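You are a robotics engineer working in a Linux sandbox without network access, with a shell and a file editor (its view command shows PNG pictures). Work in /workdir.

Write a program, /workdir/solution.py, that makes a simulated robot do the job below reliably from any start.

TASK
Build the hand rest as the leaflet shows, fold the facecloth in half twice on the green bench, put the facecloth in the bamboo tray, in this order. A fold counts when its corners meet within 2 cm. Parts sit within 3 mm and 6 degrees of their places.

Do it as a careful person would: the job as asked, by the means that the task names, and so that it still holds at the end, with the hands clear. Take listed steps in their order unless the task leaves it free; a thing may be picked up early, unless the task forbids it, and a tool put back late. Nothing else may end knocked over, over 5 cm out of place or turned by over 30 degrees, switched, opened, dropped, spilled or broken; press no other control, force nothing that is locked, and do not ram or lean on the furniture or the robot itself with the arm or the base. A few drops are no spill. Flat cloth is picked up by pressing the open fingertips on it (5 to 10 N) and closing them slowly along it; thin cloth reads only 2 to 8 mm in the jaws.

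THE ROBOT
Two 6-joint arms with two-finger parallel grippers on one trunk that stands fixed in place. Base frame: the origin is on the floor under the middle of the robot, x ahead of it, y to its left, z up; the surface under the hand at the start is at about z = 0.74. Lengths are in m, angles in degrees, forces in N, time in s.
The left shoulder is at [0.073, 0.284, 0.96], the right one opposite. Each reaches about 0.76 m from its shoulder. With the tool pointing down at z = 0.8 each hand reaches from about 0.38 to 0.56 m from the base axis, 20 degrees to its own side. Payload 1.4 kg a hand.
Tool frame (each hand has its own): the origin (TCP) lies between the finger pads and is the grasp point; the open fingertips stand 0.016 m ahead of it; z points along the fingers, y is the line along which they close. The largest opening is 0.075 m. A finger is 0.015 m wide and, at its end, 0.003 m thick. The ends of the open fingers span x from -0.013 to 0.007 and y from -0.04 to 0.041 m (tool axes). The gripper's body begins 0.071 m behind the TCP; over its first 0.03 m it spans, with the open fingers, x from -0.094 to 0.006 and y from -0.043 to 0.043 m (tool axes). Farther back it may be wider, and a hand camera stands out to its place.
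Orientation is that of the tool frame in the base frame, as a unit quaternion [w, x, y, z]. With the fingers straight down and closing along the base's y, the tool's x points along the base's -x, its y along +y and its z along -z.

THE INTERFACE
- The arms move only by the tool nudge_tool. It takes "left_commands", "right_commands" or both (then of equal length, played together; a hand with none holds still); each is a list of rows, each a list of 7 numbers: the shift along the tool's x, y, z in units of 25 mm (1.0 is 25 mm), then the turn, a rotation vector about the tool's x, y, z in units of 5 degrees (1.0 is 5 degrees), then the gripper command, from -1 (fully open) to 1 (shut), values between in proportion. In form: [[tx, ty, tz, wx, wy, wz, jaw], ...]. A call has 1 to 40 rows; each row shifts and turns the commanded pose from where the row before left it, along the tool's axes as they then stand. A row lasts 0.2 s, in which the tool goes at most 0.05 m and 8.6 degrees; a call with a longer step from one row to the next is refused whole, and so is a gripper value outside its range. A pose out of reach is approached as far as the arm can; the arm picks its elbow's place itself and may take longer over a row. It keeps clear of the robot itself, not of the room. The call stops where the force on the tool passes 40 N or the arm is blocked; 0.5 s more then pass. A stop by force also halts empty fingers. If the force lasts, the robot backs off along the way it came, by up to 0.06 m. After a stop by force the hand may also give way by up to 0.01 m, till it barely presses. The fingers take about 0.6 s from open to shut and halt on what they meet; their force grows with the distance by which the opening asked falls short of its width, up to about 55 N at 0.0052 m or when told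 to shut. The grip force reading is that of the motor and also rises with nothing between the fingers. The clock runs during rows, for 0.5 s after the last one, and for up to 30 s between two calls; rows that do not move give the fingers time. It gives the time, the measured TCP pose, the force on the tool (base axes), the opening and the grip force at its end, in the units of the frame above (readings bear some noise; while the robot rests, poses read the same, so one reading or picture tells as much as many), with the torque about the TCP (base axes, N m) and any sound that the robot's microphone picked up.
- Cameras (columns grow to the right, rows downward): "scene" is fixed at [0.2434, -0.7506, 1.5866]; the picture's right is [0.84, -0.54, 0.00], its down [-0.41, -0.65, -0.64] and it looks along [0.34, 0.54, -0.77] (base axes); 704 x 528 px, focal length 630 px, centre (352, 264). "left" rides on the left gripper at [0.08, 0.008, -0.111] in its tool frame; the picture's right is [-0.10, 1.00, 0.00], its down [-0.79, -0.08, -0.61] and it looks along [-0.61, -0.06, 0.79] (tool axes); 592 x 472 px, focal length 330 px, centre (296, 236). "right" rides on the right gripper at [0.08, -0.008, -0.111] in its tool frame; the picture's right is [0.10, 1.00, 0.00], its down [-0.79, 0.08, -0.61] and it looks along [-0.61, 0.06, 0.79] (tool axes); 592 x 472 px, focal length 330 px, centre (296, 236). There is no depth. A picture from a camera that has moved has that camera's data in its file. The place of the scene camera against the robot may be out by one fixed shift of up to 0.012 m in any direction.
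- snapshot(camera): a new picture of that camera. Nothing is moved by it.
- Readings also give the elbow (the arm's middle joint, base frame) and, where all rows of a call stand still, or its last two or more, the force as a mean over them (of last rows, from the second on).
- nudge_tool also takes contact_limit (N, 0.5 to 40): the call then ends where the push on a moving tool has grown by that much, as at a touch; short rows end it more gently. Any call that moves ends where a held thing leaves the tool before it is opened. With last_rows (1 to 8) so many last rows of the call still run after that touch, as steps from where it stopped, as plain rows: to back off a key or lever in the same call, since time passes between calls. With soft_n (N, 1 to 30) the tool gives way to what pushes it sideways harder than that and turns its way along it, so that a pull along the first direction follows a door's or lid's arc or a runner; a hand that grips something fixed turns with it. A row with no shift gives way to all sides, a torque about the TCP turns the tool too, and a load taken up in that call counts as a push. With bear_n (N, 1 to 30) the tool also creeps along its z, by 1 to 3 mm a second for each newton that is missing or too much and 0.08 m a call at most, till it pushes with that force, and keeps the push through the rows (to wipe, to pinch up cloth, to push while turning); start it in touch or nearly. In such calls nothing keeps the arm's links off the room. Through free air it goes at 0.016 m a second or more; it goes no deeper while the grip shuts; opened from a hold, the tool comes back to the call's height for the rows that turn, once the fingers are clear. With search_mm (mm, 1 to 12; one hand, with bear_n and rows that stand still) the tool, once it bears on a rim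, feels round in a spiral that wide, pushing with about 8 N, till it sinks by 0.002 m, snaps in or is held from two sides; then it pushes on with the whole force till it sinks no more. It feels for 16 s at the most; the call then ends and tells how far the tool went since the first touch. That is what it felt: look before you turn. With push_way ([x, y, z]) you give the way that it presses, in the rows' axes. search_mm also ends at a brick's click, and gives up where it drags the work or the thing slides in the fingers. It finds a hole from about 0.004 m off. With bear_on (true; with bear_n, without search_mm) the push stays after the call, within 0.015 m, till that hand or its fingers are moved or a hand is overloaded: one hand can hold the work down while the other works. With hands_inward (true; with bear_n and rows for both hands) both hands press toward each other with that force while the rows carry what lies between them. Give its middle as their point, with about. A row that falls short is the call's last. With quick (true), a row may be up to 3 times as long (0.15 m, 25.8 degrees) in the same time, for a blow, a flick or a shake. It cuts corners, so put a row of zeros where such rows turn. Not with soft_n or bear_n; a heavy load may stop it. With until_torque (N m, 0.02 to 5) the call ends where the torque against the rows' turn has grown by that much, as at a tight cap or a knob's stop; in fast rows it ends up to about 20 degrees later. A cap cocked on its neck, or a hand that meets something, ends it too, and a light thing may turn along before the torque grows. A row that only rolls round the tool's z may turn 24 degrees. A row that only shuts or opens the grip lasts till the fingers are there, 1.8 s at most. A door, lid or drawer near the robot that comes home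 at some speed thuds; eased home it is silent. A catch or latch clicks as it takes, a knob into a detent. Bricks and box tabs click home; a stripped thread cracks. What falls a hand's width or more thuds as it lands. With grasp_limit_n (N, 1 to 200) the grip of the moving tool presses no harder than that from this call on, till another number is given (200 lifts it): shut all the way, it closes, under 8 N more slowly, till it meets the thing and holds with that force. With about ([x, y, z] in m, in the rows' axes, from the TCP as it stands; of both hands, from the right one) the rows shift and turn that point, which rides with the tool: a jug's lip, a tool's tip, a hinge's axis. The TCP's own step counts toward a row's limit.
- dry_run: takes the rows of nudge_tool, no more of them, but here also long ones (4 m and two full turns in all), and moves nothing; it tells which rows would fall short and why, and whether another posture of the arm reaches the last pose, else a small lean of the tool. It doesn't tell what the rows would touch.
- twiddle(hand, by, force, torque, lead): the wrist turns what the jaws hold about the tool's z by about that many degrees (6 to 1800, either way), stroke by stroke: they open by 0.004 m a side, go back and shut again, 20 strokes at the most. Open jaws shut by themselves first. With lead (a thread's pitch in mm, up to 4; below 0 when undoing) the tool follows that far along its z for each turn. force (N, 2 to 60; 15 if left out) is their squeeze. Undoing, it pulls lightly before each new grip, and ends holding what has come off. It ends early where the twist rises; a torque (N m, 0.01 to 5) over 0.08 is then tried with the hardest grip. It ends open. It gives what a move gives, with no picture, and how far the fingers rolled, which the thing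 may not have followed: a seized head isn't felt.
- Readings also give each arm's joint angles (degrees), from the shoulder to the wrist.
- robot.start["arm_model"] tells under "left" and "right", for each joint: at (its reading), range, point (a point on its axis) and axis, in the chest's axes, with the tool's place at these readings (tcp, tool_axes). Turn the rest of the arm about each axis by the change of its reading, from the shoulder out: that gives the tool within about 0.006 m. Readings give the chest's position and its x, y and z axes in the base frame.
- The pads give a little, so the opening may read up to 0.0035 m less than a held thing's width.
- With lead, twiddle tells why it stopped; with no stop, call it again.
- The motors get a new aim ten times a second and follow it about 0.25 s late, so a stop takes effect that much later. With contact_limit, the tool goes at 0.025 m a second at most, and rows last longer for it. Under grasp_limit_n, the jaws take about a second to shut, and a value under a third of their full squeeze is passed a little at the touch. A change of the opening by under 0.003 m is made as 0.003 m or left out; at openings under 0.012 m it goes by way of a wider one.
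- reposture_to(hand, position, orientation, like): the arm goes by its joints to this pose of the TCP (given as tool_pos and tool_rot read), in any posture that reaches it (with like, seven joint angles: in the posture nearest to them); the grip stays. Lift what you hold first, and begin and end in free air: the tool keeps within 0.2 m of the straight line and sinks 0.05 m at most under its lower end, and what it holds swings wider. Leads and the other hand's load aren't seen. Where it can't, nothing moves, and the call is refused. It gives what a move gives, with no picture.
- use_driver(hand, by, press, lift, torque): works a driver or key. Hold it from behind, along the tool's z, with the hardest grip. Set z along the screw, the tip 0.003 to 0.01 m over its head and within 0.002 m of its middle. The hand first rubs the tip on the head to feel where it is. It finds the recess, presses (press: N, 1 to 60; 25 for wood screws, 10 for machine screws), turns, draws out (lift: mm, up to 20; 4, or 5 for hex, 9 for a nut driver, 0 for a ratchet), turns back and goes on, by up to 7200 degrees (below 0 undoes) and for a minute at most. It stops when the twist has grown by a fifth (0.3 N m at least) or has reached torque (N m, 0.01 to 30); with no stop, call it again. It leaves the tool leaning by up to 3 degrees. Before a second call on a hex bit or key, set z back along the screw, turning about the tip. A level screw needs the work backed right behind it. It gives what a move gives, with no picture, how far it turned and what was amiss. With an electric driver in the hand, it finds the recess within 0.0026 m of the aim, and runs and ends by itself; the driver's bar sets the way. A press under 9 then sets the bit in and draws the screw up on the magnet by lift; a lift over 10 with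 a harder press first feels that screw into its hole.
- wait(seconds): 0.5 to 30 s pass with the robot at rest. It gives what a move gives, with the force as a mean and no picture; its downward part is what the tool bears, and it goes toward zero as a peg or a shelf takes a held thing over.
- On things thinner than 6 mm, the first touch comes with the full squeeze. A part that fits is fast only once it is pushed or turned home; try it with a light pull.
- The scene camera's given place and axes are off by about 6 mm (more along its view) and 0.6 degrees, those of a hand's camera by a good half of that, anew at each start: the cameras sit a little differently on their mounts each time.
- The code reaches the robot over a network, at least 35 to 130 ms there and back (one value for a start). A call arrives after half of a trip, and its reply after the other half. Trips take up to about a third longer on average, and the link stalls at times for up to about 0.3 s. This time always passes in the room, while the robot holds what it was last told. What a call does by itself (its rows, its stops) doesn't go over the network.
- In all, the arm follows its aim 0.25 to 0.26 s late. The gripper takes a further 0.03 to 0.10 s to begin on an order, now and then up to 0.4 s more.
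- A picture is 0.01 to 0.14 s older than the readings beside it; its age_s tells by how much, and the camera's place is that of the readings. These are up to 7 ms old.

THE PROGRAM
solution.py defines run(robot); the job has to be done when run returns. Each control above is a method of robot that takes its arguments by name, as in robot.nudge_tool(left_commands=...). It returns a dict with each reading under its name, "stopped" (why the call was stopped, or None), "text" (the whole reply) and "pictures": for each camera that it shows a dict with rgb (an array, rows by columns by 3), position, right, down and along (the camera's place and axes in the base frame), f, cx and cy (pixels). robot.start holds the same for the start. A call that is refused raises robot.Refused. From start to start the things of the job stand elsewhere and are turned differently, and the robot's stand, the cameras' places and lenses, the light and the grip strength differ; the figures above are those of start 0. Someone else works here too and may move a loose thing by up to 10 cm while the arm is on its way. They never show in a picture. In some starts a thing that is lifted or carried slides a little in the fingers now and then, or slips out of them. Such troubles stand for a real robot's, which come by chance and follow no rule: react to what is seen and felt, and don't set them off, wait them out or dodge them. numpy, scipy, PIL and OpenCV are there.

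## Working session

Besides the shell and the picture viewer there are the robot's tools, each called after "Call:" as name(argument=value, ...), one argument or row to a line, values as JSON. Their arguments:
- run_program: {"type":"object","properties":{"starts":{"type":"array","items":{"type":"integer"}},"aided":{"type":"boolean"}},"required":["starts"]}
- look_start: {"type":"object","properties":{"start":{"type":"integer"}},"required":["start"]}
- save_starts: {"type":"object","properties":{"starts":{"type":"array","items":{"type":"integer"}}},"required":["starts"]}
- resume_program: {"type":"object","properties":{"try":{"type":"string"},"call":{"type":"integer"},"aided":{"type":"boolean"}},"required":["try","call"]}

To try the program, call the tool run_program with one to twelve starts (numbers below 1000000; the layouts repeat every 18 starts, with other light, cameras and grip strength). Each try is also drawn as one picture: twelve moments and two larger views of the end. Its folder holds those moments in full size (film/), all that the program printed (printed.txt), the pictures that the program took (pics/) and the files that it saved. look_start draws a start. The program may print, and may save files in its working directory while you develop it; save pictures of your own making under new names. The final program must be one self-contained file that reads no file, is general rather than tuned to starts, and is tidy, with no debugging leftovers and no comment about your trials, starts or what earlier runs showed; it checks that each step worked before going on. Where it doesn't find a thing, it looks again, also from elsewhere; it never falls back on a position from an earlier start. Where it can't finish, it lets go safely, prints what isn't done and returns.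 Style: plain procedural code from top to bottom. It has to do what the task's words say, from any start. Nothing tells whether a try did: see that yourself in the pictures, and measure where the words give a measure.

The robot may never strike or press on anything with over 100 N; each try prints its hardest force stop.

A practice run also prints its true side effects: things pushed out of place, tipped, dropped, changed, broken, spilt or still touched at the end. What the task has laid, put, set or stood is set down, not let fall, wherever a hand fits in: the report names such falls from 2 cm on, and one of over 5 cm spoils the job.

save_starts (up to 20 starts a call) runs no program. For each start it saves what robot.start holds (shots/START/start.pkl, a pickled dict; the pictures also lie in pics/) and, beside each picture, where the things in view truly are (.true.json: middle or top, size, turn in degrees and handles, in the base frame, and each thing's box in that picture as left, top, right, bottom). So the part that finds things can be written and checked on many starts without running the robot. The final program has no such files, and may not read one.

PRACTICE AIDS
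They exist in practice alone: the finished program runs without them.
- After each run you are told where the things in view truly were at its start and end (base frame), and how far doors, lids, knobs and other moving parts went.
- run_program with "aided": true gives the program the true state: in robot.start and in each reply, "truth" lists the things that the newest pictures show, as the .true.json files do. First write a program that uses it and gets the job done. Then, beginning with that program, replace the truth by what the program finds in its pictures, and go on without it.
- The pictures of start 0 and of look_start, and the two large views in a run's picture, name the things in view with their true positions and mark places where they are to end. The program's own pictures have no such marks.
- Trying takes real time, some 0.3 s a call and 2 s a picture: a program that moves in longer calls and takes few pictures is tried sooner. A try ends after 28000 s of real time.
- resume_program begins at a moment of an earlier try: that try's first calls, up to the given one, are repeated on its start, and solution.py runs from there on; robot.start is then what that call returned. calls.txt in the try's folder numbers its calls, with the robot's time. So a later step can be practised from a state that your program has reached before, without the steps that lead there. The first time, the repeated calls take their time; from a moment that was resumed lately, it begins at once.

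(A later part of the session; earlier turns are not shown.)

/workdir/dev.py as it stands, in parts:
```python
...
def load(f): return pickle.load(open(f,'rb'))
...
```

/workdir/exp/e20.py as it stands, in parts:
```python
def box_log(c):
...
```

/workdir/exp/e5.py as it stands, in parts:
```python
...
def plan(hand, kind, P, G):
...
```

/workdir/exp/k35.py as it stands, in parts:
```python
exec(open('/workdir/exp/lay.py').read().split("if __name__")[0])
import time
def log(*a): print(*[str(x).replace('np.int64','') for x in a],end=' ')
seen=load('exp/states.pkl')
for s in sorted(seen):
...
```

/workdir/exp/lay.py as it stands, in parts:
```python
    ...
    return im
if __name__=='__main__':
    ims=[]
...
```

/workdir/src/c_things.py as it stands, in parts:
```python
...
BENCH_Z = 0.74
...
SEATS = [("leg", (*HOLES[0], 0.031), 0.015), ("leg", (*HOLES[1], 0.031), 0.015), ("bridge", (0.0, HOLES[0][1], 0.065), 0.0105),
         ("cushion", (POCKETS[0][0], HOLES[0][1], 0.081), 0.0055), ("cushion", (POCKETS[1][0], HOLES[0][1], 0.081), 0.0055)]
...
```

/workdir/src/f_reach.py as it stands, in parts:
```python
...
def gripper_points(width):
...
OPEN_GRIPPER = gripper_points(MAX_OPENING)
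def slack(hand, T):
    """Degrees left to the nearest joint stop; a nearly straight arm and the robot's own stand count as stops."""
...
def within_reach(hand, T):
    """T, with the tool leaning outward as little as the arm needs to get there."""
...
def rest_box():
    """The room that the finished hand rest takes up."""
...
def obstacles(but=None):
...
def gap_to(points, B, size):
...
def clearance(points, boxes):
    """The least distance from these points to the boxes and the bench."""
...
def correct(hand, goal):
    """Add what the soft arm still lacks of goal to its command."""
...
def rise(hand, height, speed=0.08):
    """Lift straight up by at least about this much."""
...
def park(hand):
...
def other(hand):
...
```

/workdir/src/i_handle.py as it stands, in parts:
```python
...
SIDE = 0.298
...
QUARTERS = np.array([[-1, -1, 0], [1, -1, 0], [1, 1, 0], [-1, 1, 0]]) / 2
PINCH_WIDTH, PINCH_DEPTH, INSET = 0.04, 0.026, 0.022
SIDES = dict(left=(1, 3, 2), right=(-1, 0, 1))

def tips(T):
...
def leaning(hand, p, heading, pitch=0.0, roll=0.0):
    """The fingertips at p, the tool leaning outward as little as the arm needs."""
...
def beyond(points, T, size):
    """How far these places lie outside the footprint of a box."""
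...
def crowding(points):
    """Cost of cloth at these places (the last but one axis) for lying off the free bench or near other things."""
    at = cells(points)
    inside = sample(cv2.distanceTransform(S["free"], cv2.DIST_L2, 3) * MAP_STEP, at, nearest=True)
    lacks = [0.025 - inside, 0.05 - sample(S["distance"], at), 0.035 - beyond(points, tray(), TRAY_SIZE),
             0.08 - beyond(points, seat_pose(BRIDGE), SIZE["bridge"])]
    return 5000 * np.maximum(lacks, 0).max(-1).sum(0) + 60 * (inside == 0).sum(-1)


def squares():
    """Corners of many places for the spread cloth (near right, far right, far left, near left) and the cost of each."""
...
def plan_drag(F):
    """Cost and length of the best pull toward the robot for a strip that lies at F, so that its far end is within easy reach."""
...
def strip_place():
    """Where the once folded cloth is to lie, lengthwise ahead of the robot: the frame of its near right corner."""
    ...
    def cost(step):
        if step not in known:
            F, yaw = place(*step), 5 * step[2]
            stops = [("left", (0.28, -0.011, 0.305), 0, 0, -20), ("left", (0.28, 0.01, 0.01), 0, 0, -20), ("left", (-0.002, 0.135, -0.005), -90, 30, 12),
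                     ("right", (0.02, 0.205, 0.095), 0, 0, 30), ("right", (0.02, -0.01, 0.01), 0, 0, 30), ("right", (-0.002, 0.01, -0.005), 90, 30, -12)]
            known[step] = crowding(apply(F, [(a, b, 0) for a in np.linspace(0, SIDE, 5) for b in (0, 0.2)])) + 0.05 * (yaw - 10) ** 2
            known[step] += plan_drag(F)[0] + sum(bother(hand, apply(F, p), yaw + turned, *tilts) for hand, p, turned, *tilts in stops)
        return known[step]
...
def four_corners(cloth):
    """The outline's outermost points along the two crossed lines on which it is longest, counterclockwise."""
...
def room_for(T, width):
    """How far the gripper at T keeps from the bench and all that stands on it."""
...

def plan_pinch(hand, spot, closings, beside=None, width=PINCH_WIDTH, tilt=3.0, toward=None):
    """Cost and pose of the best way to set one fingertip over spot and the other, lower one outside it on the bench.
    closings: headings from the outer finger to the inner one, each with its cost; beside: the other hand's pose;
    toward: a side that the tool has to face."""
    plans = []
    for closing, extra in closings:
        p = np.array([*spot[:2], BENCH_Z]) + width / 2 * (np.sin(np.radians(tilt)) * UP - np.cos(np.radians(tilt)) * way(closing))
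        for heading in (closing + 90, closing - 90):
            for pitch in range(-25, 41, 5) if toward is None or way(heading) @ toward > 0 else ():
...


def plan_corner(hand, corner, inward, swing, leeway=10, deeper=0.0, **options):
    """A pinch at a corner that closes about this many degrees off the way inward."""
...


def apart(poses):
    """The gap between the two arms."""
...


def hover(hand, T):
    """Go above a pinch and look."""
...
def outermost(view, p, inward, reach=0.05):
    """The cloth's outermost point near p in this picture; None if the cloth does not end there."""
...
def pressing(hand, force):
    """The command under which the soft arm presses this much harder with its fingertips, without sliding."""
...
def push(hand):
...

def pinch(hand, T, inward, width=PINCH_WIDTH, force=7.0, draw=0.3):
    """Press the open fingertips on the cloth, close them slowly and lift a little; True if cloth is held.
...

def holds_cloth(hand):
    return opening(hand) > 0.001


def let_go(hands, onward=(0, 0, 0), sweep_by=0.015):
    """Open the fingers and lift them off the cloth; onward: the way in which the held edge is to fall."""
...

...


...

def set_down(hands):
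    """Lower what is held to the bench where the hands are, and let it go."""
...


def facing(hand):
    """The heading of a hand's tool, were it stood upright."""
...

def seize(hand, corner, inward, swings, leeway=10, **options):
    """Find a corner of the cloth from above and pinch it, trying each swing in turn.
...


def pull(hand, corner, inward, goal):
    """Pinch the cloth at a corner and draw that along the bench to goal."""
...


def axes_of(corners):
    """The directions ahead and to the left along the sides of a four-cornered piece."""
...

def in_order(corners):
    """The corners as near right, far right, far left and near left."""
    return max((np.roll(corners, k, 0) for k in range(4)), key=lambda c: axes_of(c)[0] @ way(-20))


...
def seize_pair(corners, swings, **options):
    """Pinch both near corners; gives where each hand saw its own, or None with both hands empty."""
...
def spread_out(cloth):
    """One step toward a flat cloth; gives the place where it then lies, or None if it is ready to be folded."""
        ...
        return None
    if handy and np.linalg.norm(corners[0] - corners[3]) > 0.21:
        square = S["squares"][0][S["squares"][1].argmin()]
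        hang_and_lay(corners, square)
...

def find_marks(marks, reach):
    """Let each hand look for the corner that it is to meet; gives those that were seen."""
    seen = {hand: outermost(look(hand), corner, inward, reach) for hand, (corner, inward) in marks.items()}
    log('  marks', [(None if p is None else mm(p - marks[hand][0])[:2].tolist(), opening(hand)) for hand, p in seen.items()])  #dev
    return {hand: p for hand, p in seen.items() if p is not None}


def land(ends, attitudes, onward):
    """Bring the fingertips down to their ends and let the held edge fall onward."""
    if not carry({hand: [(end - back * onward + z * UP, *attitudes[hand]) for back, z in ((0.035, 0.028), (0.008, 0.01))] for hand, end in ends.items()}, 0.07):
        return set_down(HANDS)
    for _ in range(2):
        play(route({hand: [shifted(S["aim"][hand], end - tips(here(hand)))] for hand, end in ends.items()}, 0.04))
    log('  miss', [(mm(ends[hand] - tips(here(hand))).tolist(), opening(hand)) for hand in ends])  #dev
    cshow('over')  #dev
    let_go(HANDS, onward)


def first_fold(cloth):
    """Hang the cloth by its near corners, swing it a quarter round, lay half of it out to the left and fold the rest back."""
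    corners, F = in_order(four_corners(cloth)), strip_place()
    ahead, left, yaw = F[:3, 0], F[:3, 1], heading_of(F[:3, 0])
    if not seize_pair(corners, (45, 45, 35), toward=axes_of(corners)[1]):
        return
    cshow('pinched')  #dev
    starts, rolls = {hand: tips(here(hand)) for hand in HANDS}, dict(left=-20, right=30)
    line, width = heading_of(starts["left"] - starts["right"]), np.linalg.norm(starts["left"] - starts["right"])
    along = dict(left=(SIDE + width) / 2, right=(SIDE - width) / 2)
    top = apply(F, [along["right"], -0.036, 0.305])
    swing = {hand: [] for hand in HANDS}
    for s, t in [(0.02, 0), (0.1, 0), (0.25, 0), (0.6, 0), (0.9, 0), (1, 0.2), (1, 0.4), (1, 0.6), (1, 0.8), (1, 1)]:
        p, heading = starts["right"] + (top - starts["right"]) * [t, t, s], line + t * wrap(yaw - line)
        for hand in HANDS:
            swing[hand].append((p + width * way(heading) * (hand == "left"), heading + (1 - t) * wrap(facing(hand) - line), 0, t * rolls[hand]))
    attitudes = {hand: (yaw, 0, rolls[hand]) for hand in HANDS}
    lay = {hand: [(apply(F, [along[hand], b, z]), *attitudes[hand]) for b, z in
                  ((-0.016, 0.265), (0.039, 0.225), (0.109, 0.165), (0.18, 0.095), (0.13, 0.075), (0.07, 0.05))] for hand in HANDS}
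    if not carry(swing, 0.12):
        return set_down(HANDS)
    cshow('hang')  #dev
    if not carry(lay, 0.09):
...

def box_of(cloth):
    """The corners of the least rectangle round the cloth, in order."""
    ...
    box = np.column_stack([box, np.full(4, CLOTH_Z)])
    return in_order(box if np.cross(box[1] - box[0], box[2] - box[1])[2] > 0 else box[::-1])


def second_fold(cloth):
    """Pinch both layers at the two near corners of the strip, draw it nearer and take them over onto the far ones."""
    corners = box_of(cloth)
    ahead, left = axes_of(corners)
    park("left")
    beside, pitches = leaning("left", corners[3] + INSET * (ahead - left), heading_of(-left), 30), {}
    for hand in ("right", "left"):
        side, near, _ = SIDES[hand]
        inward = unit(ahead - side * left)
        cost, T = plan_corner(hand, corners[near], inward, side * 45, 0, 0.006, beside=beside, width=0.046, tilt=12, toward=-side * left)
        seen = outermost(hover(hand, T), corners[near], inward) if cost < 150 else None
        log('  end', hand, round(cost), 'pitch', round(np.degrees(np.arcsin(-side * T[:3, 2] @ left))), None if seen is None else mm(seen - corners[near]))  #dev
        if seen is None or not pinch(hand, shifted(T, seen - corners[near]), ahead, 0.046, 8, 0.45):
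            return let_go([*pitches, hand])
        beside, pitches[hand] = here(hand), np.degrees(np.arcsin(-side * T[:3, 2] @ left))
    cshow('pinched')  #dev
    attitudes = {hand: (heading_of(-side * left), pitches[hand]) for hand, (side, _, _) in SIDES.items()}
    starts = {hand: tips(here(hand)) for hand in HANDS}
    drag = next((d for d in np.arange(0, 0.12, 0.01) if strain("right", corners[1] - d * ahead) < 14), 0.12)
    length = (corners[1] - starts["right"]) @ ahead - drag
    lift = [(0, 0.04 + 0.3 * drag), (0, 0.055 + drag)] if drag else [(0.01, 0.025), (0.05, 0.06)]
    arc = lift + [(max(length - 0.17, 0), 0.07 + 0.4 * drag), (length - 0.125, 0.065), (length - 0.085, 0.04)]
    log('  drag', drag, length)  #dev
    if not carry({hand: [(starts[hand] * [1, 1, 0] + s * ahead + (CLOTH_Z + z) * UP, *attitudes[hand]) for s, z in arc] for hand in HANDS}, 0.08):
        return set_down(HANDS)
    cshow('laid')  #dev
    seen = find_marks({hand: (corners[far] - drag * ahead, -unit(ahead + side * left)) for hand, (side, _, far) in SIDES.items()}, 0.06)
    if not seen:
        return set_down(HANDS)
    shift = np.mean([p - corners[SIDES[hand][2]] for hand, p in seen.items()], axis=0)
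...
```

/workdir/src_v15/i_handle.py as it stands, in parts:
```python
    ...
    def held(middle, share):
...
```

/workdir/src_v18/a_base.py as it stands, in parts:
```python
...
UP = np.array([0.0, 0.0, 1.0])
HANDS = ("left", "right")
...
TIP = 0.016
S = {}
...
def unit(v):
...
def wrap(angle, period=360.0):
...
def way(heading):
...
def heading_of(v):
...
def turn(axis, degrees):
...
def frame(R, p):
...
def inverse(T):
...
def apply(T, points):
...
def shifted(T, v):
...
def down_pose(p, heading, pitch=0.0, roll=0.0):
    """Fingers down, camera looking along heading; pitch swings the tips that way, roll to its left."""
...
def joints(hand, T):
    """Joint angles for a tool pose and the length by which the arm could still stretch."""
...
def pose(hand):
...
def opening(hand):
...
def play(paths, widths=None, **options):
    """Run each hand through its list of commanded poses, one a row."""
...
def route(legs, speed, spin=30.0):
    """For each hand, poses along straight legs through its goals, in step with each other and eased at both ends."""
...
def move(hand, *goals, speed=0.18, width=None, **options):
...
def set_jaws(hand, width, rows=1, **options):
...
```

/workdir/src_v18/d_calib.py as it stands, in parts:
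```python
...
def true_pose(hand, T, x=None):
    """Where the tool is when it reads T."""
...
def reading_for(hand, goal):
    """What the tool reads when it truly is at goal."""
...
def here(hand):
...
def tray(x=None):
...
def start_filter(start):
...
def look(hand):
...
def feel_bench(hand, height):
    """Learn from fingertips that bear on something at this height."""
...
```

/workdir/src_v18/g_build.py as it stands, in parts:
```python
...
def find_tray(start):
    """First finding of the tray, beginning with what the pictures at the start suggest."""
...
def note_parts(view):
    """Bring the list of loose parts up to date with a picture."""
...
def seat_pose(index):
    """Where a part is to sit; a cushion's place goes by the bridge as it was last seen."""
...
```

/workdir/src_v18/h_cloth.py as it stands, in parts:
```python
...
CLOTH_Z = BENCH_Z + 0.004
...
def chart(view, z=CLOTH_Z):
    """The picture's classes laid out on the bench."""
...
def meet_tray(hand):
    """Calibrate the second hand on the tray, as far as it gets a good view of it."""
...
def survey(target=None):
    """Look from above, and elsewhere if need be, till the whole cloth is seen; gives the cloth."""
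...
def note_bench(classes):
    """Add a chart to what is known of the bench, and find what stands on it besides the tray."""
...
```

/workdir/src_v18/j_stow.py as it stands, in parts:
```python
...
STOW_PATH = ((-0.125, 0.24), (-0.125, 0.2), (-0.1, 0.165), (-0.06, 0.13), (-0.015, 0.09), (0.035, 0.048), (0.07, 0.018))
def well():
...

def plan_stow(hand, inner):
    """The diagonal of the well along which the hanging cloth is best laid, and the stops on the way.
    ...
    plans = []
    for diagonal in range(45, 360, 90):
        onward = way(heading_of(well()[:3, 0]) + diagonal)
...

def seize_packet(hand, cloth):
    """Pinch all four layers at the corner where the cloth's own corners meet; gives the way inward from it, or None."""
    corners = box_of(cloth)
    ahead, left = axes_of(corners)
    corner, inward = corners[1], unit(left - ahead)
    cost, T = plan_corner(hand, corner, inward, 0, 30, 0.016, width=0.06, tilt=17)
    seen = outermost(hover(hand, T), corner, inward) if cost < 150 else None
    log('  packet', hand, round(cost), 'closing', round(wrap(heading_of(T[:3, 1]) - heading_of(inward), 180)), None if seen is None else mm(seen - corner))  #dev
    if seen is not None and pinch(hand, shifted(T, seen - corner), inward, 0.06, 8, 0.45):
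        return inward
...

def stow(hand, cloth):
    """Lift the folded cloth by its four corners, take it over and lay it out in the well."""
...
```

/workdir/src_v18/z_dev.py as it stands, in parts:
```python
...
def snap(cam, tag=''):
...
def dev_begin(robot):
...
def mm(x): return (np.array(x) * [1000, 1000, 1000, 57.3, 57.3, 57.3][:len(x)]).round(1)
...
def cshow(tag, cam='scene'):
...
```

```bash
cd /workdir && sed -i 's/0.05 - sample(S\["distance"\], at)/0.035 - sample(S["distance"], at)/' src/i_handle.py && cat > exp/k36.py <<'E'
exec(open('/workdir/exp/lay.py').read().split("if __name__")[0])
def log(*a): print(*[str(x).replace('np.int64','') for x in a],end=' ')
seen=load('exp/states.pkl')
for s in (1,4,6,8,11,15):
    r=load(seen[s]); S.update(r['S']); note_bench(S['bench']); S['loose']=[]; S['built']={}
    S['built']={k:dict(kind=SEATS[k][0],T=inverse(tray())@seat_pose(k)) for k in range(5)}
    print(s,end=' '); F=strip_place(); yaw=heading_of(F[:3,0]); print('crowd',round(crowding(apply(F, [(a, b, 0) for a in np.linspace(0, SIDE, 5) for b in (0, 0.2)]))))
    for b,z in ((-0.011,0.305),(0.064,0.225),(0.134,0.165),(0.205,0.095),(0.18,0.12),(0.155,0.075),(0.01,0.01)):
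        P={h:leaning(h,apply(F,[a,b,z]),yaw,0,roll) for h,a,roll in (('right',0.02,30),('left',0.28,-20))}
        print('   ',b,z,[(h[0],round(np.degrees(np.arccos(-T[2,2]))),round(slack(h,T)),round(1000*clearance(apply(T,OPEN_GRIPPER),obstacles()))) for h,T in P.items()],'apart',round(1000*apart(P)))
E
python3 exp/k36.py
```

```text
1 strip ((30), (16), (1)) 203 drag [102.649   0.15 ] crowd 0
    -0.011 0.305 [('r', 39, 13, 256), ('l', 44, 9, 279)] apart 56
    0.064 0.225 [('r', 39, 11, 205), ('l', 34, 14, 213)] apart 37
    0.134 0.165 [('r', 45, 8, 141), ('l', 27, 11, 155)] apart 23
    0.205 0.095 [('r', 58, 10, 65), ('l', 24, 14, 87)] apart 38
    0.18 0.12 [('r', 53, 10, 93), ('l', 25, 12, 111)] apart 24
    0.155 0.075 [('r', 45, 8, 51), ('l', 23, 11, 66)] apart 37
    0.01 0.01 [('r', 30, 55, -5), ('l', 24, 7, 0)] apart 34
4 strip ((32), (10), (1)) 174 drag [78.8   0.12] crowd 0
    -0.011 0.305 [('r', 33, 9, 236), ('l', 49, 7, 287)] apart 56
    0.064 0.225 [('r', 32, 7, 209), ('l', 37, 7, 211)] apart 28
    0.134 0.165 [('r', 37, 11, 146), ('l', 30, 10, 153)] apart 33
    0.205 0.095 [('r', 45, 6, 72), ('l', 26, 11, 85)] apart 42
    0.18 0.12 [('r', 43, 14, 98), ('l', 26, 6, 110)] apart 42
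    0.155 0.075 [('r', 35, 9, 57), ('l', 26, 11, 65)] apart 33
    0.01 0.01 [('r', 30, 66, -5), ('l', 28, 8, -3)] apart 28
6 strip ((29), (5), (0)) 131 drag [37.583  0.09 ] crowd 0
    -0.011 0.305 [('r', 30, 15, 290), ('l', 50, 10, 286)] apart 51
    0.064 0.225 [('r', 30, 32, 210), ('l', 38, 14, 210)] apart 27
    0.134 0.165 [('r', 30, 35, 150), ('l', 30, 12, 153)] apart 21
    0.205 0.095 [('r', 32, 9, 79), ('l', 24, 8, 85)] apart 19
    0.18 0.12 [('r', 30, 15, 105), ('l', 26, 11, 109)] apart 23
    0.155 0.075 [('r', 30, 43, 60), ('l', 25, 14, 64)] apart 27
    0.01 0.01 [('r', 30, 43, -5), ('l', 29, 12, -3)] apart 30
8 strip ((27), (12), (-1)) 132 drag [44.26   0.075] crowd 0
    -0.011 0.305 [('r', 30, 18, 290), ('l', 44, 11, 266)] apart 37
    0.064 0.225 [('r', 30, 28, 210), ('l', 32, 7, 213)] apart 18
    0.134 0.165 [('r', 32, 6, 149), ('l', 27, 13, 155)] apart 2
    0.205 0.095 [('r', 44, 9, 72), ('l', 23, 7, 86)] apart 3
    0.18 0.12 [('r', 40, 12, 99), ('l', 25, 14, 111)] apart 2
    0.155 0.075 [('r', 32, 10, 59), ('l', 23, 13, 66)] apart 8
    0.01 0.01 [('r', 30, 16, -5), ('l', 24, 9, -1)] apart 34
11 strip ((29), (17), (1)) 246 drag [103.561   0.15 ] crowd 0
    -0.011 0.305 [('r', 39, 13, 285), ('l', 42, 8, 290)] apart 52
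    0.064 0.225 [('r', 39, 10, 205), ('l', 32, 13, 213)] apart 36
    0.134 0.165 [('r', 47, 12, 140), ('l', 26, 10, 155)] apart 16
    0.205 0.095 [('r', 61, 11, 65), ('l', 23, 11, 87)] apart 31
    0.18 0.12 [('r', 53, 6, 93), ('l', 24, 10, 111)] apart 14
    0.155 0.075 [('r', 47, 12, 50), ('l', 22, 10, 66)] apart 31
    0.01 0.01 [('r', 30, 45, -5), ('l', 22, 8, 0)] apart 37
15 strip ((28), (16), (0)) 173 drag [81.539  0.135] crowd 0
    -0.011 0.305 [('r', 34, 11, 288), ('l', 42, 7, 290)] apart 40
    0.064 0.225 [('r', 36, 13, 207), ('l', 32, 11, 213)] apart 26
    0.134 0.165 [('r', 41, 6, 143), ('l', 26, 7, 155)] apart 0
    0.205 0.095 [('r', 55, 8, 67), ('l', 23, 6, 87)] apart 16
    0.18 0.12 [('r', 49, 8, 94), ('l', 24, 14, 111)] apart 6
    0.155 0.075 [('r', 41, 7, 53), ('l', 23, 14, 66)] apart 22
    0.01 0.01 [('r', 30, 33, -5), ('l', 22, 7, 0)] apart 37
```

```bash
cd /workdir && python3 - <<'E'
def sub(path, old, new):
    t=open(path).read(); assert t.count(old)==1,(path,old,t.count(old)); open(path,'w').write(t.replace(old,new))
def swap(path, first, nxt, new):
    t=open(path).read(); a=t.index(first); b=t.index(nxt) if nxt else len(t); open(path,'w').write(t[:a]+new+t[b:])
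I='src/i_handle.py'; J='src/j_stow.py'
sub(I,'''PINCH_WIDTH, PINCH_DEPTH, INSET = 0.04, 0.026, 0.022
''','''INSET = 0.022
# For one, two and four layers: the fingers' opening, the inner one's depth beyond the usual, the tool's tilt,
# the share of the opening by which the hand goes inward while it closes, and the least opening that shows a hold.
GRIPS = {1: dict(width=0.04, deeper=0.0, tilt=3, draw=0.3, least=0.001),
         2: dict(width=0.046, deeper=0.006, tilt=12, draw=0.45, least=0.001),
         4: dict(width=0.06, deeper=0.016, tilt=17, draw=0.45, least=0.0055)}
''')
sub(I,'''("right", (0.02, 0.205, 0.095), 0, 0, 30)''','''("right", (0.02, 0.195, 0.105), 0, 0, 30)''')
sub(I,'''            known[step] += plan_drag(F)[0]''','''            gap = apart({hand: leaning(hand, apply(F, [a, 0.15, 0.15]), yaw, 0, roll) for hand, a, roll in (("left", 0.28, -20), ("right", 0.02, 30))})
            known[step] += 4000 * max(0, 0.018 - gap) + plan_drag(F)[0]''')
swap(I,'def plan_pinch(','def apart(','''def plan_pinch(hand, corner, inward, swing, leeway=10, grip=GRIPS[1], beside=None, toward=None):
    """Cost and pose of the best way to set one fingertip on the cloth's corner and the other, lower one outside it on the bench.
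    swing: degrees between the way inward and that of the closing; beside: the other hand's pose; toward: a side for the tool to face."""
    spot = corner + (0.026 + 0.005 * abs(swing) / 45) * inward + grip["deeper"] * way(heading_of(inward) + swing)
    tilt, plans = np.radians(grip["tilt"]), []
    for off in (d for d in range(-leeway, leeway + 1, 10) if abs(swing + d) < 56):
        closing = heading_of(inward) + swing + off
        p = np.array([*spot[:2], BENCH_Z]) + grip["width"] / 2 * (np.sin(tilt) * UP - np.cos(tilt) * way(closing))
        for heading in (closing + 90, closing - 90):
            for pitch in range(-25, 41, 5) if toward is None or way(heading) @ toward > 0 else ():
                R = turn(way(closing - 90), grip["tilt"]) @ down_pose(p, heading, pitch)[:3, :3]
                T = frame(R, p - TIP * R[:, 2])
                reach = min(slack(hand, T), slack(hand, shifted(T, 0.06 * UP)) + 3)
                plans.append((off * off / 60 + abs(pitch) + 15 * max(0, 8 - reach) + 0.03 * abs(joints(hand, T)[0][5]), T))
    best = (np.inf, None)
    for cost, T in sorted(plans, key=lambda plan: plan[0]):
        if cost < best[0]:
            room = room_for(shifted(T, 0.017 * UP), grip["width"] + 0.01)
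            if beside is not None:
                room = min(room, *[apart({hand: shifted(T, lift * UP), other(hand): beside}) + 0.002 for lift in (0, 0.03, 0.07)])
            best = min(best, (cost + 1e4 * max(0, 0.012 - room), T), key=lambda plan: plan[0])
    return best


''')
swap(I,'def pinch(','def holds_cloth(','''def pinch(hand, T, inward, grip, force):
    """Press the open fingertips on the cloth, close them slowly and lift a little; True if the cloth is held.
    Meanwhile the hand goes inward and sinks, so that the outer finger slides along the bench."""
    closing, width = T[:3, 1] * np.sign(T[:3, 1] @ inward), grip["width"]
    slide = width * (grip["draw"] * closing * [1, 1, 0] - 0.3 * closing[2] * UP)
    S["jaw"][hand] = width
    for height in (0.025, 0.012, 0.010):
        if height > 0.01 or np.linalg.norm((tips(here(hand)) - tips(T))[:2]) > 0.002:
            correct(hand, shifted(T, height * UP))
    if np.linalg.norm(tips(here(hand)) - tips(T)) > 0.03:
        return False
    free = push(hand)
    for step in ((tips(here(hand)) - tips(T))[2] + 0.002, 0.005, 0.005, 0.006, 0.006, 0.006):
        before = pose(hand)[2, 3]
        move(hand, shifted(S["aim"][hand], -step * UP), speed=0.04)
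        if push(hand) > max(free, 0) + 1.5 and before - pose(hand)[2, 3] < step - 0.0025:
            break
    light, touched, lacking = S["aim"][hand], pose(hand), force - push(hand)
    move(hand, pressing(hand, lacking if lacking < -3 else max(lacking, 1.5)), speed=0.04)
    stages = np.linspace(0, 1, 8)[1:]
    play({hand: [shifted(S["aim"][hand], s * slide) for s in stages]}, {hand: width * (1 - stages)})
    set_jaws(hand, 0.0)
    log('  shut', hand, mm(tips(here(hand)) - tips(T)), S['now'][hand + '_contact_force'], opening(hand))  #dev
    if opening(hand) < 0.003 and grip["tilt"] < 7:
        feel_bench(hand, BENCH_Z + 0.001)
    eased = shifted(light, pose(hand)[:3, 3] - touched[:3, 3])
    move(hand, eased, shifted(eased, 0.01 * UP), speed=0.05)
    return opening(hand) > grip["least"]


''')
swap(I,'def let_go(','def set_down(','''def glide(legs, speed, widths=None):
    """Move the hands through their commanded poses, pushed aside or up wherever a gripper would come near the hand rest."""
    paths, (B, size) = route(legs, speed), rest_box()
    for hand, path in paths.items():
        clouds = [apply(true_pose(hand, T), gripper_points(0.05)) for T in path]
        tip = apply(inverse(B), tips(path[np.argmin([gap_to(cloud, B, size) for cloud in clouds])]))
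        aside = B[:3, :3] @ unit((tip - np.clip(tip, -np.array(size) / 2, np.array(size) / 2)) * [1, 1, 0])
        needs, away = min((([next((d for d in np.arange(0, 0.15, 0.003) if gap_to(cloud + d * v, B, size) > 0.014), 0.15) for cloud in clouds], v)
                           for v in (aside, UP)), key=lambda option: max(option[0]))
        if max(needs): log('  STEERED', hand, mm([max(needs), needs[-1]]), away.round(1))  #dev
        rows = np.arange(len(path))
        shifts = np.minimum((needs - 0.008 * np.abs(rows - rows[:, None])).max(1), 0.008 * (rows + 1))
        paths[hand] = [shifted(T, d * away) for T, d in zip(path, shifts)]
    return play(paths, widths and {hand: np.linspace(*widths[hand], len(path)) for hand, path in paths.items()})


def let_go(hands, onward=(0, 0, 0), sweep_by=0.015, width=0.04):
    """Open the fingers and lift them off the cloth; onward: the way in which the held edge is to fall."""
    aims = {hand: true_pose(hand, S["aim"][hand]) for hand in hands}
    aside = {hand: T[:3, 1] * np.sign(T[:3, 1] @ onward) for hand, T in aims.items()}

    def moved(hand, more=0.0):
        shift = width / 2 * aside[hand] * [1, 1, np.sign(aside[hand][2])] + more
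        return reading_for(hand, within_reach(hand, shifted(aims[hand], shift)))
    glide({hand: [moved(hand)] for hand in hands}, 0.04, {hand: np.maximum([0.012, width], S["jaw"][hand]) for hand in hands})
    cshow('opened')  #dev
    glide({hand: [moved(hand, sweep_by * np.array(onward) + z * UP) for z in (0.02, 0.065)] for hand in hands}, 0.07)
    for hand in hands:
        rise(hand, aims[hand][2, 3] + 0.04 - here(hand)[2, 3])


def carry(paths, speed=0.1):
    """Take the fingertips of each hand through its places, each with the tool's attitude; True if all went well."""
    reply = glide({hand: [reading_for(hand, leaning(hand, *stop)) for stop in path] for hand, path in paths.items()}, speed)
    arrived = all(np.linalg.norm(tips(here(hand)) - path[-1][0]) < 0.04 for hand, path in paths.items())
    return arrived and not reply["stopped"] and all(map(holds_cloth, paths))


''')
swap(I,'def seize(hand','def pull(','''def seize(hand, corner, inward, swings, leeway=10, grip=GRIPS[1], **options):
    """Find a corner of the cloth from above and pinch it, trying each swing in turn.
    Gives where this hand saw the corner, or None if it holds nothing."""
    for swing, (force, steeper) in zip(swings, ((7, 0), (9, 3), (9, -2))):
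        tried = dict(grip, tilt=grip["tilt"] + steeper)
        cost, T = plan_pinch(hand, corner, inward, swing, leeway, tried, **options)
        seen = outermost(hover(hand, T), corner, inward) if cost < 200 else corner
        log('  seize', hand, round(cost), None if seen is None else mm(seen - corner)[:2])  #dev
        if seen is None:
            break
        T, corner = shifted(T, seen - corner), seen
        gap = apart({hand: T, other(hand): here(other(hand))})
        if cost >= 200 or min(room_for(shifted(T, 0.017 * UP), grip["width"]), gap) < 0.008 or slack(hand, T) < 3:
            cost, T = plan_pinch(hand, corner, inward, swing, leeway, tried, **options)
            log('  replanned', round(cost))  #dev
        if cost < 130:
            if pinch(hand, T, way(heading_of(inward) + swing), tried, force):
                return seen
            let_go([hand], -inward, 0.0)
    return None


''')
sub(I,'''def in_order(corners):
    """The corners as near right, far right, far left and near left."""
    return max((np.roll(corners, k, 0) for k in range(4)), key=lambda c: axes_of(c)[0] @ way(-20))''','''def in_order(corners, ahead=-20):
    """The corners as near right, far right, far left and near left."""
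    return max((np.roll(corners, k, 0) for k in range(4)), key=lambda c: axes_of(c)[0] @ way(ahead))''')
sub(I,'else box[::-1])','else box[::-1], 5)')
t=open(I).read().replace('plan_corner(','plan_pinch('); open(I,'w').write(t)
swap(I,'def find_marks(','def box_of(','''def find_marks(marks, reach):
    """Let each hand look for the corner that it is to meet; gives those that were seen."""
    seen = {hand: outermost(look(hand), corner, inward, reach) for hand, (corner, inward) in marks.items()}
    log('  marks', [(None if p is None else mm(p - marks[hand][0])[:2].tolist(), opening(hand)) for hand, p in seen.items()])  #dev
    return {hand: p for hand, p in seen.items() if p is not None}


def land(ends, attitudes, onward):
    """Bring the fingertips down to their ends and let the held edge fall onward."""
    for back, z in ((0.035, 0.028), (0.008, 0.01)):
        if not carry({hand: [(end - back * onward + z * UP, *attitudes[hand])] for hand, end in ends.items()}, 0.07):
            return set_down(HANDS)
        snap('right', 'landing'); snap('left', 'landing')  #dev
    for _ in range(2):
        glide({hand: [shifted(S["aim"][hand], end - tips(here(hand)))] for hand, end in ends.items()}, 0.04)
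    log('  miss', [(mm(ends[hand] - tips(here(hand))).tolist(), opening(hand)) for hand in ends])  #dev
    cshow('over'); snap('right', 'landing')  #dev
    let_go(HANDS, onward)


def first_fold(cloth, F):
    """Hang the cloth by its near corners, swing it a quarter round, lay half of it out to the left and fold the rest back.
    F: the frame of the corner where the right hand is to end."""
    corners = in_order(four_corners(cloth))
    ahead, left, yaw = F[:3, 0], F[:3, 1], heading_of(F[:3, 0])
    if not seize_pair(corners, (45, 45, 35), toward=axes_of(corners)[1]):
        return
    cshow('pinched')  #dev
    starts, rolls = {hand: tips(here(hand)) for hand in HANDS}, dict(left=-20, right=30)
    line, width = heading_of(starts["left"] - starts["right"]), np.linalg.norm(starts["left"] - starts["right"])
    along = dict(left=(SIDE + width) / 2, right=(SIDE - width) / 2)
    top = apply(F, [along["right"], -0.011, 0.305])
    swing = {hand: [] for hand in HANDS}
    for s, t in [(0.02, 0), (0.1, 0), (0.25, 0), (0.6, 0), (0.9, 0), (1, 0.2), (1, 0.4), (1, 0.6), (1, 0.8), (1, 1)]:
        p, heading = starts["right"] + (top - starts["right"]) * [t, t, s], line + t * wrap(yaw - line)
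        for hand in HANDS:
            swing[hand].append((p + width * way(heading) * (hand == "left"), heading + (1 - t) * wrap(facing(hand) - line), 0, t * rolls[hand]))
    attitudes = {hand: (yaw, 0, rolls[hand]) for hand in HANDS}
    lay = {hand: [(apply(F, [along[hand], b, z]), *attitudes[hand]) for b, z in
                  ((0.009, 0.265), (0.064, 0.225), (0.134, 0.165), (0.195, 0.105), (0.15, 0.078), (0.095, 0.05))] for hand in HANDS}
    if not carry(swing, 0.12):
        return set_down(HANDS)
    cshow('hang')  #dev
    if not carry(lay, 0.09):
        return set_down(HANDS)
    cshow('laid')  #dev
    seen = find_marks(dict(left=(apply(F, [SIDE, 0, 0]), unit(left - ahead)), right=(F[:3, 3], unit(left + ahead))), 0.07)
    if len(seen) < 2:
        return set_down(HANDS)
    grips = dict(left=(-0.009, 0.012, 0.009), right=(0.021, 0.007, 0.009))
    land({hand: seen[hand] + F[:3, :3] @ grips[hand] for hand in HANDS}, attitudes, -left)


''')
swap(I,'def second_fold(',None,'''def second_fold(cloth):
    """Pinch both layers at the two near corners of the strip, draw it nearer and take them over onto the far ones."""
    corners = box_of(cloth)
    ahead, left = axes_of(corners)
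    drag = plan_drag(frame(turn(UP, heading_of(ahead)), corners[0]))[1]
    park("left")
    beside, attitudes = leaning("left", corners[3] + INSET * (ahead - left), heading_of(-left), 30), {}
    for hand in ("right", "left"):
        side, near, _ = SIDES[hand]
        if seize(hand, corners[near], unit(ahead - side * left), [side * 45] * 2, 0, GRIPS[2], beside=beside, toward=-side * left) is None:
            return let_go([*attitudes, hand], -ahead, 0.0)
        beside = here(hand)
        attitudes[hand] = heading_of(-side * left), np.degrees(np.arcsin(-side * beside[:3, 2] @ left))
    cshow('pinched')  #dev
    starts = {hand: tips(here(hand)) * [1, 1, 0] + CLOTH_Z * UP for hand in HANDS}
    length = (corners[1] - starts["right"]) @ ahead - drag
    lift = [(0, 0.04 + 0.3 * drag), (0, 0.055 + drag)] if drag else [(0.01, 0.025), (0.05, 0.06)]
    arc = lift + [(max(length - 0.17, 0), 0.07 + 0.4 * drag), (length - 0.125, 0.065), (length - 0.085, 0.04)]
    log('  drag', drag, length, [round(a[1]) for a in attitudes.values()])  #dev
    if not carry({hand: [(starts[hand] + s * ahead + z * UP, *attitudes[hand]) for s, z in arc] for hand in HANDS}, 0.08):
        return set_down(HANDS)
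    cshow('laid')  #dev
    seen = find_marks({hand: (corners[far] - drag * ahead, -unit(ahead + side * left)) for hand, (side, _, far) in SIDES.items()}, 0.07)
    if "right" not in seen:
        return set_down(HANDS)
    end = seen["right"] + 0.016 * UP - 0.014 * ahead + 0.016 * left
    skew = np.clip((seen.get("left", seen["right"]) - seen["right"]) @ ahead, -0.015, 0.015)
    land(dict(right=end, left=end + left * ((starts["left"] - starts["right"]) @ left) + skew * ahead), attitudes, ahead)
''')
swap(J,'def seize_packet(','def stow(','''def seize_packet(hand, cloth):
    """Pinch all four layers at the corner where the cloth's own corners meet; gives the way inward from it, or None."""
    corners = box_of(cloth)
    ahead, left = axes_of(corners)
    inward = unit(left - ahead)
    return None if seize(hand, corners[1], inward, (0, 0), 30, GRIPS[4]) is None else inward


''')
E
grep -n 'PINCH_WIDTH\|PINCH_DEPTH\|plan_corner' src/*.py; sed -n '/^def seize_pair/,/^def hang_and/p' src/i_handle.py
```

```text
def seize_pair(corners, swings, **options):
    """Pinch both near corners; gives where each hand saw its own, or None with both hands empty."""
    ahead, left = axes_of(corners)
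    seen, beside = {}, plan_pair(corners)[1]
    park("right")
    for hand, (side, near, _) in SIDES.items():
        seen[hand] = seize(hand, corners[near], unit(ahead - side * left), side * np.array(swings), beside=beside, **options)
        beside = here(hand)
        if seen[hand] is None:
            let_go(list(seen))
            return None
    return seen


def hang_and_lay(corners, square):
```

```bash
cd /workdir && python3 - <<'E'
def sub(path, old, new):
    t=open(path).read(); assert t.count(old)==1,(path,old,t.count(old)); open(path,'w').write(t.replace(old,new))
def swap(path, first, nxt, new):
    t=open(path).read(); a=t.index(first); b=t.index(nxt) if nxt else len(t); open(path,'w').write(t[:a]+new+t[b:])
I='src/i_handle.py'; J='src/j_stow.py'
sub(I,'''            return let_go([*attitudes, hand], -ahead, 0.0)''','''            return let_go(list(attitudes), -ahead, 0.0)''')
sub(I,'''            let_go(list(seen))
''','''            let_go(list(seen)[:-1], -ahead, 0.0)
''')
sub(I,'''    aims = {hand: true_pose(hand, S["aim"][hand]) for hand in hands}
''','''    if not hands:
        return
    aims = {hand: true_pose(hand, S["aim"][hand]) for hand in hands}
''')
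sub(I,'''    if handy and np.linalg.norm(corners[0] - corners[3]) > 0.21:
''','''    S["pulls"] += 1
    if handy and np.linalg.norm(corners[0] - corners[3]) > min(0.21, 0.27 - 0.02 * S["pulls"]):
        S["pulls"] = 0
''')
swap(J,'def plan_stow(',None,'''def plan_stow(hand, behind):
    """The diagonal of the well along which the hanging cloth is best laid, and the stops on the way.
    behind: degrees from the tool's heading to where the cloth lay."""
    plans = []
    for diagonal in range(45, 360, 90):
        onward = way(heading_of(well()[:3, 0]) + diagonal)
        heading = heading_of(-onward) - behind
        for tip in (0, 12, 24):
            stops = [(well()[:3, 3] + s * onward + z * UP, heading, 0, -np.sign(behind) * tip) for s, z in STOW_PATH]
            poses = [leaning(hand, *stop) for stop in stops[1::2] + stops[-1:]]
            flaps = np.array([p + s * np.cross(UP, onward) - 0.07 * UP for p, *_ in stops[:4] for s in (-0.09, -0.05, 0.05, 0.09)])
            cost = 0.3 * tip + 1500 * max(0, 0.015 - gap_to(flaps, *rest_box()))
            cost += 15 * max(0, 5 - min(slack(hand, T) for T in poses)) + np.degrees(np.arccos(min(1, -poses[-1][2, 2]))) / 2
            cost += 3 * max(0, *[abs(wrap(heading - heading_of(stop[0] - S["arm"][hand]["base"]))) - 105 for stop in stops])
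            poses.append(shifted(poses[-1], 0.02 * onward))
            cost += 3000 * max(0, 0.018 - min(gap_to(apply(T, gripper_points(0.05)), *rest_box()) for T in poses))
            plans.append((cost, onward, stops))
    log('  stow', [round(p[0]) for p in plans])  #dev
    return min(plans, key=lambda plan: plan[0])[1:]


def stow(hand, cloth):
    """Pinch all four layers where the cloth's corners meet, lift it, take it over and lay it out in the well."""
    corners = box_of(cloth)
    ahead, left = axes_of(corners)
    inward = unit(left - ahead)
    if seize(hand, corners[1], inward, (0, 0), 30, GRIPS[4]) is None:
        return
    cshow('pinched'); snap('right', 'held')  #dev
    onward, stops = plan_stow(hand, wrap(heading_of(inward) - facing(hand)))
    start, end, base = tips(here(hand)), stops[0][0], S["arm"][hand]["base"]
    top = start + 0.06 * inward
    top = top - max(0, np.linalg.norm((top - base)[:2]) - 0.48) * unit((top - base) * [1, 1, 0]) + 0.225 * UP
    over_rest = beyond(np.linspace(top, end, 20), *rest_box()).min() < 0.07
    twists = wrap(facing(hand) - heading_of(top - base)), wrap(stops[0][1] - heading_of(end - base))
    path = [(start + (top - start) * s, facing(hand)) for s in (0.25, 0.5, 0.75, 1.0)]
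    for s in np.linspace(0, 1, 7):
        p = top + s * (end - top)
        p[2] = BENCH_Z + 0.32 if over_rest else p[2]
        path.append((p, heading_of(p - base) + twists[0] + s * (twists[1] - twists[0]), 0, s * stops[0][3]))
    carry({hand: path}, 0.1)
    log('  lifted', opening(hand), over_rest); cshow('hang')  #dev
    carry({hand: stops}, 0.07)
    log('  laid', opening(hand), mm(tips(here(hand)) - stops[-1][0])); cshow('laid'); snap('right', 'held')  #dev
    let_go([hand], onward, *S.get('release', (0.0, 0.05)))
''')
E
cat > exp/e22.py <<'E'

def job(robot):
    global well
    dev_begin(robot); start_filter(S['robot'].start)
    S.update(loose=[], built={}, bamboo={}, bench=0, cloth=None, pulls=0)
    view = find_tray(S['robot'].start); note_parts(view); first = view['hand']
    note_bench(chart(view))
    park(first); meet_tray(other(first))
    S['loose'] = []; S['built'] = {k: dict(kind=SEATS[k][0], T=inverse(tray()) @ frame(tray()[:3, :3], apply(tray(), SEATS[k][1]))) for k in range(5)}
    c = survey()
    for k in range(9):
        S['squares'] = squares()
        cshow('state')
        where = spread_out(c)
        if where is None: break
        c = survey(where)
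    else:
        return
    F = strip_place()
    first_fold(c, F)
    cshow('folded')
    c = survey(apply(F, [0.15, 0.075, 0])); box_log(c)
    if c['area'] > 0.056: return
    second_fold(c)
    cshow('folded')
    c = survey(c['middle']); box_log(c)
    for k in range(3):
        if c['area'] > 0.030: return
        park('left')
        corners = box_of(c); ahead, left = axes_of(corners)
        W = frame(turn(UP, heading_of(ahead)), [0.40, 0.02 + max(0, F[1, 3]), BENCH_Z]); well = lambda: W
        global DIAGONALS
        S['release'] = [(0.0, 0.05), (0.0, 0.03), (0.0, 0.065)][(k + int(S['now']['t'])) % 3]
        log('CYCLE', k, S['release'])
        stow('right', c)
        cshow('stowed')
        c = survey(W[:3, 3]); box_log(c)
    park('right'); park('left')

def run(robot):
    try:
        job(robot)
    except Exception as e:
        import traceback
        log('FAILED', traceback.format_exc()[-700:])
E
sed -i 's/    for diagonal in range(45, 360, 90):/    for diagonal in S.get("diagonals") or range(45, 360, 90):/' src/j_stow.py
sed -i 's/        global DIAGONALS/        S["diagonals"] = [-45]/' exp/e22.py
./build.sh exp/e22.py && cat > exp/k37.py <<'E'
exec(open('/workdir/exp/lay.py').read().split("if __name__")[0])
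import time
def log(*a): print(*[str(x).replace('np.int64','') for x in a],end=' ')
seen=load('exp/states.pkl')
for s in sorted(seen):
    r=load(seen[s]); S.update(r['S']); note_bench(S['bench']); S['loose']=[]; S['built']={}
    S['built']={k:dict(kind=SEATS[k][0],T=inverse(tray())@seat_pose(k)) for k in range(5)}
    print(s,end=' '); strip_place(); plan_stow('right',90); plan_stow('right',110); print()
E
python3 exp/k37.py | cut -c1-230
```

```text
0 strip ((28), (-2), (1)) 104 drag [24.996  0.075]   stow [79, 57, 49, 19, 10, 19, 100, 110, 119, 193, 202, 212]   stow [82, 78, 94, 30, 10, 19, 40, 50, 59, 248, 258, 268] 
1 strip ((30), (16), (1)) 199 drag [102.649   0.15 ]   stow [245, 246, 295, 84, 94, 120, 25, 35, 45, 25, 35, 49]   stow [185, 186, 235, 144, 154, 180, 25, 35, 45, 25, 35, 45] 
2 strip ((31), (1), (1)) 139 drag [41.583  0.09 ]   stow [169, 145, 152, 19, 10, 18, 29, 35, 45, 127, 136, 146]   stow [229, 205, 212, 30, 10, 17, 30, 37, 45, 68, 76, 86] 
3 strip ((29), (-4), (2)) 107 drag [30.333  0.06 ]   stow [79, 57, 49, 19, 10, 19, 93, 103, 112, 198, 207, 217]   stow [82, 78, 94, 30, 10, 19, 33, 43, 52, 243, 253, 263] 
4 strip ((32), (10), (1)) 174 drag [78.8   0.12]   stow [233, 228, 245, 128, 138, 165, 25, 35, 45, 25, 35, 49]   stow [173, 168, 185, 188, 198, 225, 25, 35, 45, 25, 35, 45] 
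5 strip ((30), (8), (0)) 150 drag [50.25  0.09]   stow [102, 80, 72, 215, 238, 275, 25, 35, 45, 25, 35, 49]   stow [82, 78, 94, 268, 239, 235, 25, 35, 45, 25, 35, 45] 
6 strip ((29), (5), (0)) 131 drag [37.583  0.09 ]   stow [133, 114, 122, 19, 10, 19, 25, 35, 45, 172, 182, 191]   stow [193, 174, 182, 30, 10, 19, 25, 35, 45, 112, 122, 131] 
7 strip ((27), (-3), (1)) 106 drag [19.933  0.06 ]   stow [79, 57, 49, 19, 10, 19, 248, 257, 267, 26, 35, 49]   stow [82, 78, 94, 30, 10, 19, 223, 233, 242, 86, 95, 108] 
8 strip ((30), (9), (0)) 147 drag [55.954  0.105]   stow [79, 57, 49, 50, 41, 51, 239, 248, 258, 25, 35, 49]   stow [82, 78, 94, 30, 10, 19, 246, 256, 265, 25, 35, 45] 
9 strip ((28), (-2), (1)) 103 drag [24.996  0.075]   stow [79, 57, 49, 19, 10, 19, 221, 231, 241, 95, 104, 114]   stow [82, 78, 94, 30, 10, 19, 161, 171, 181, 155, 164, 174] 
10 strip ((31), (1), (1)) 133 drag [41.583  0.09 ]   stow [79, 57, 49, 19, 10, 19, 41, 51, 61, 237, 247, 257]   stow [82, 78, 94, 30, 10, 19, 25, 35, 45, 244, 254, 264] 
11 strip ((30), (16), (2)) 254 drag [114.25   0.15]   stow [245, 224, 234, 19, 10, 19, 25, 35, 45, 67, 76, 90]   stow [304, 335, 365, 30, 10, 19, 25, 35, 45, 25, 35, 45] 
13 strip ((27), (-4), (1)) 106 drag [19.8   0.06]   stow [79, 57, 87, 255, 234, 244, 29, 35, 45, 25, 35, 49]   stow [82, 78, 94, 249, 228, 238, 63, 67, 73, 25, 35, 45] 
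14 strip ((31), (1), (1)) 133 drag [41.583  0.09 ]   stow [79, 57, 49, 20, 10, 19, 74, 84, 93, 208, 217, 225]   stow [82, 78, 94, 31, 10, 19, 25, 35, 45, 247, 256, 266] 
15 strip ((30), (15), (1)) 199 drag [96.699  0.12 ]   stow [79, 57, 49, 19, 10, 102, 250, 260, 269, 73, 82, 93]   stow [82, 78, 94, 30, 10, 188, 208, 217, 227, 133, 142, 153] 
16 strip ((30), (4), (0)) 134 drag [38.863  0.075]   stow [225, 224, 261, 101, 111, 138, 25, 35, 45, 26, 35, 49]   stow [165, 164, 201, 161, 171, 198, 25, 35, 44, 27, 35, 45] 
```

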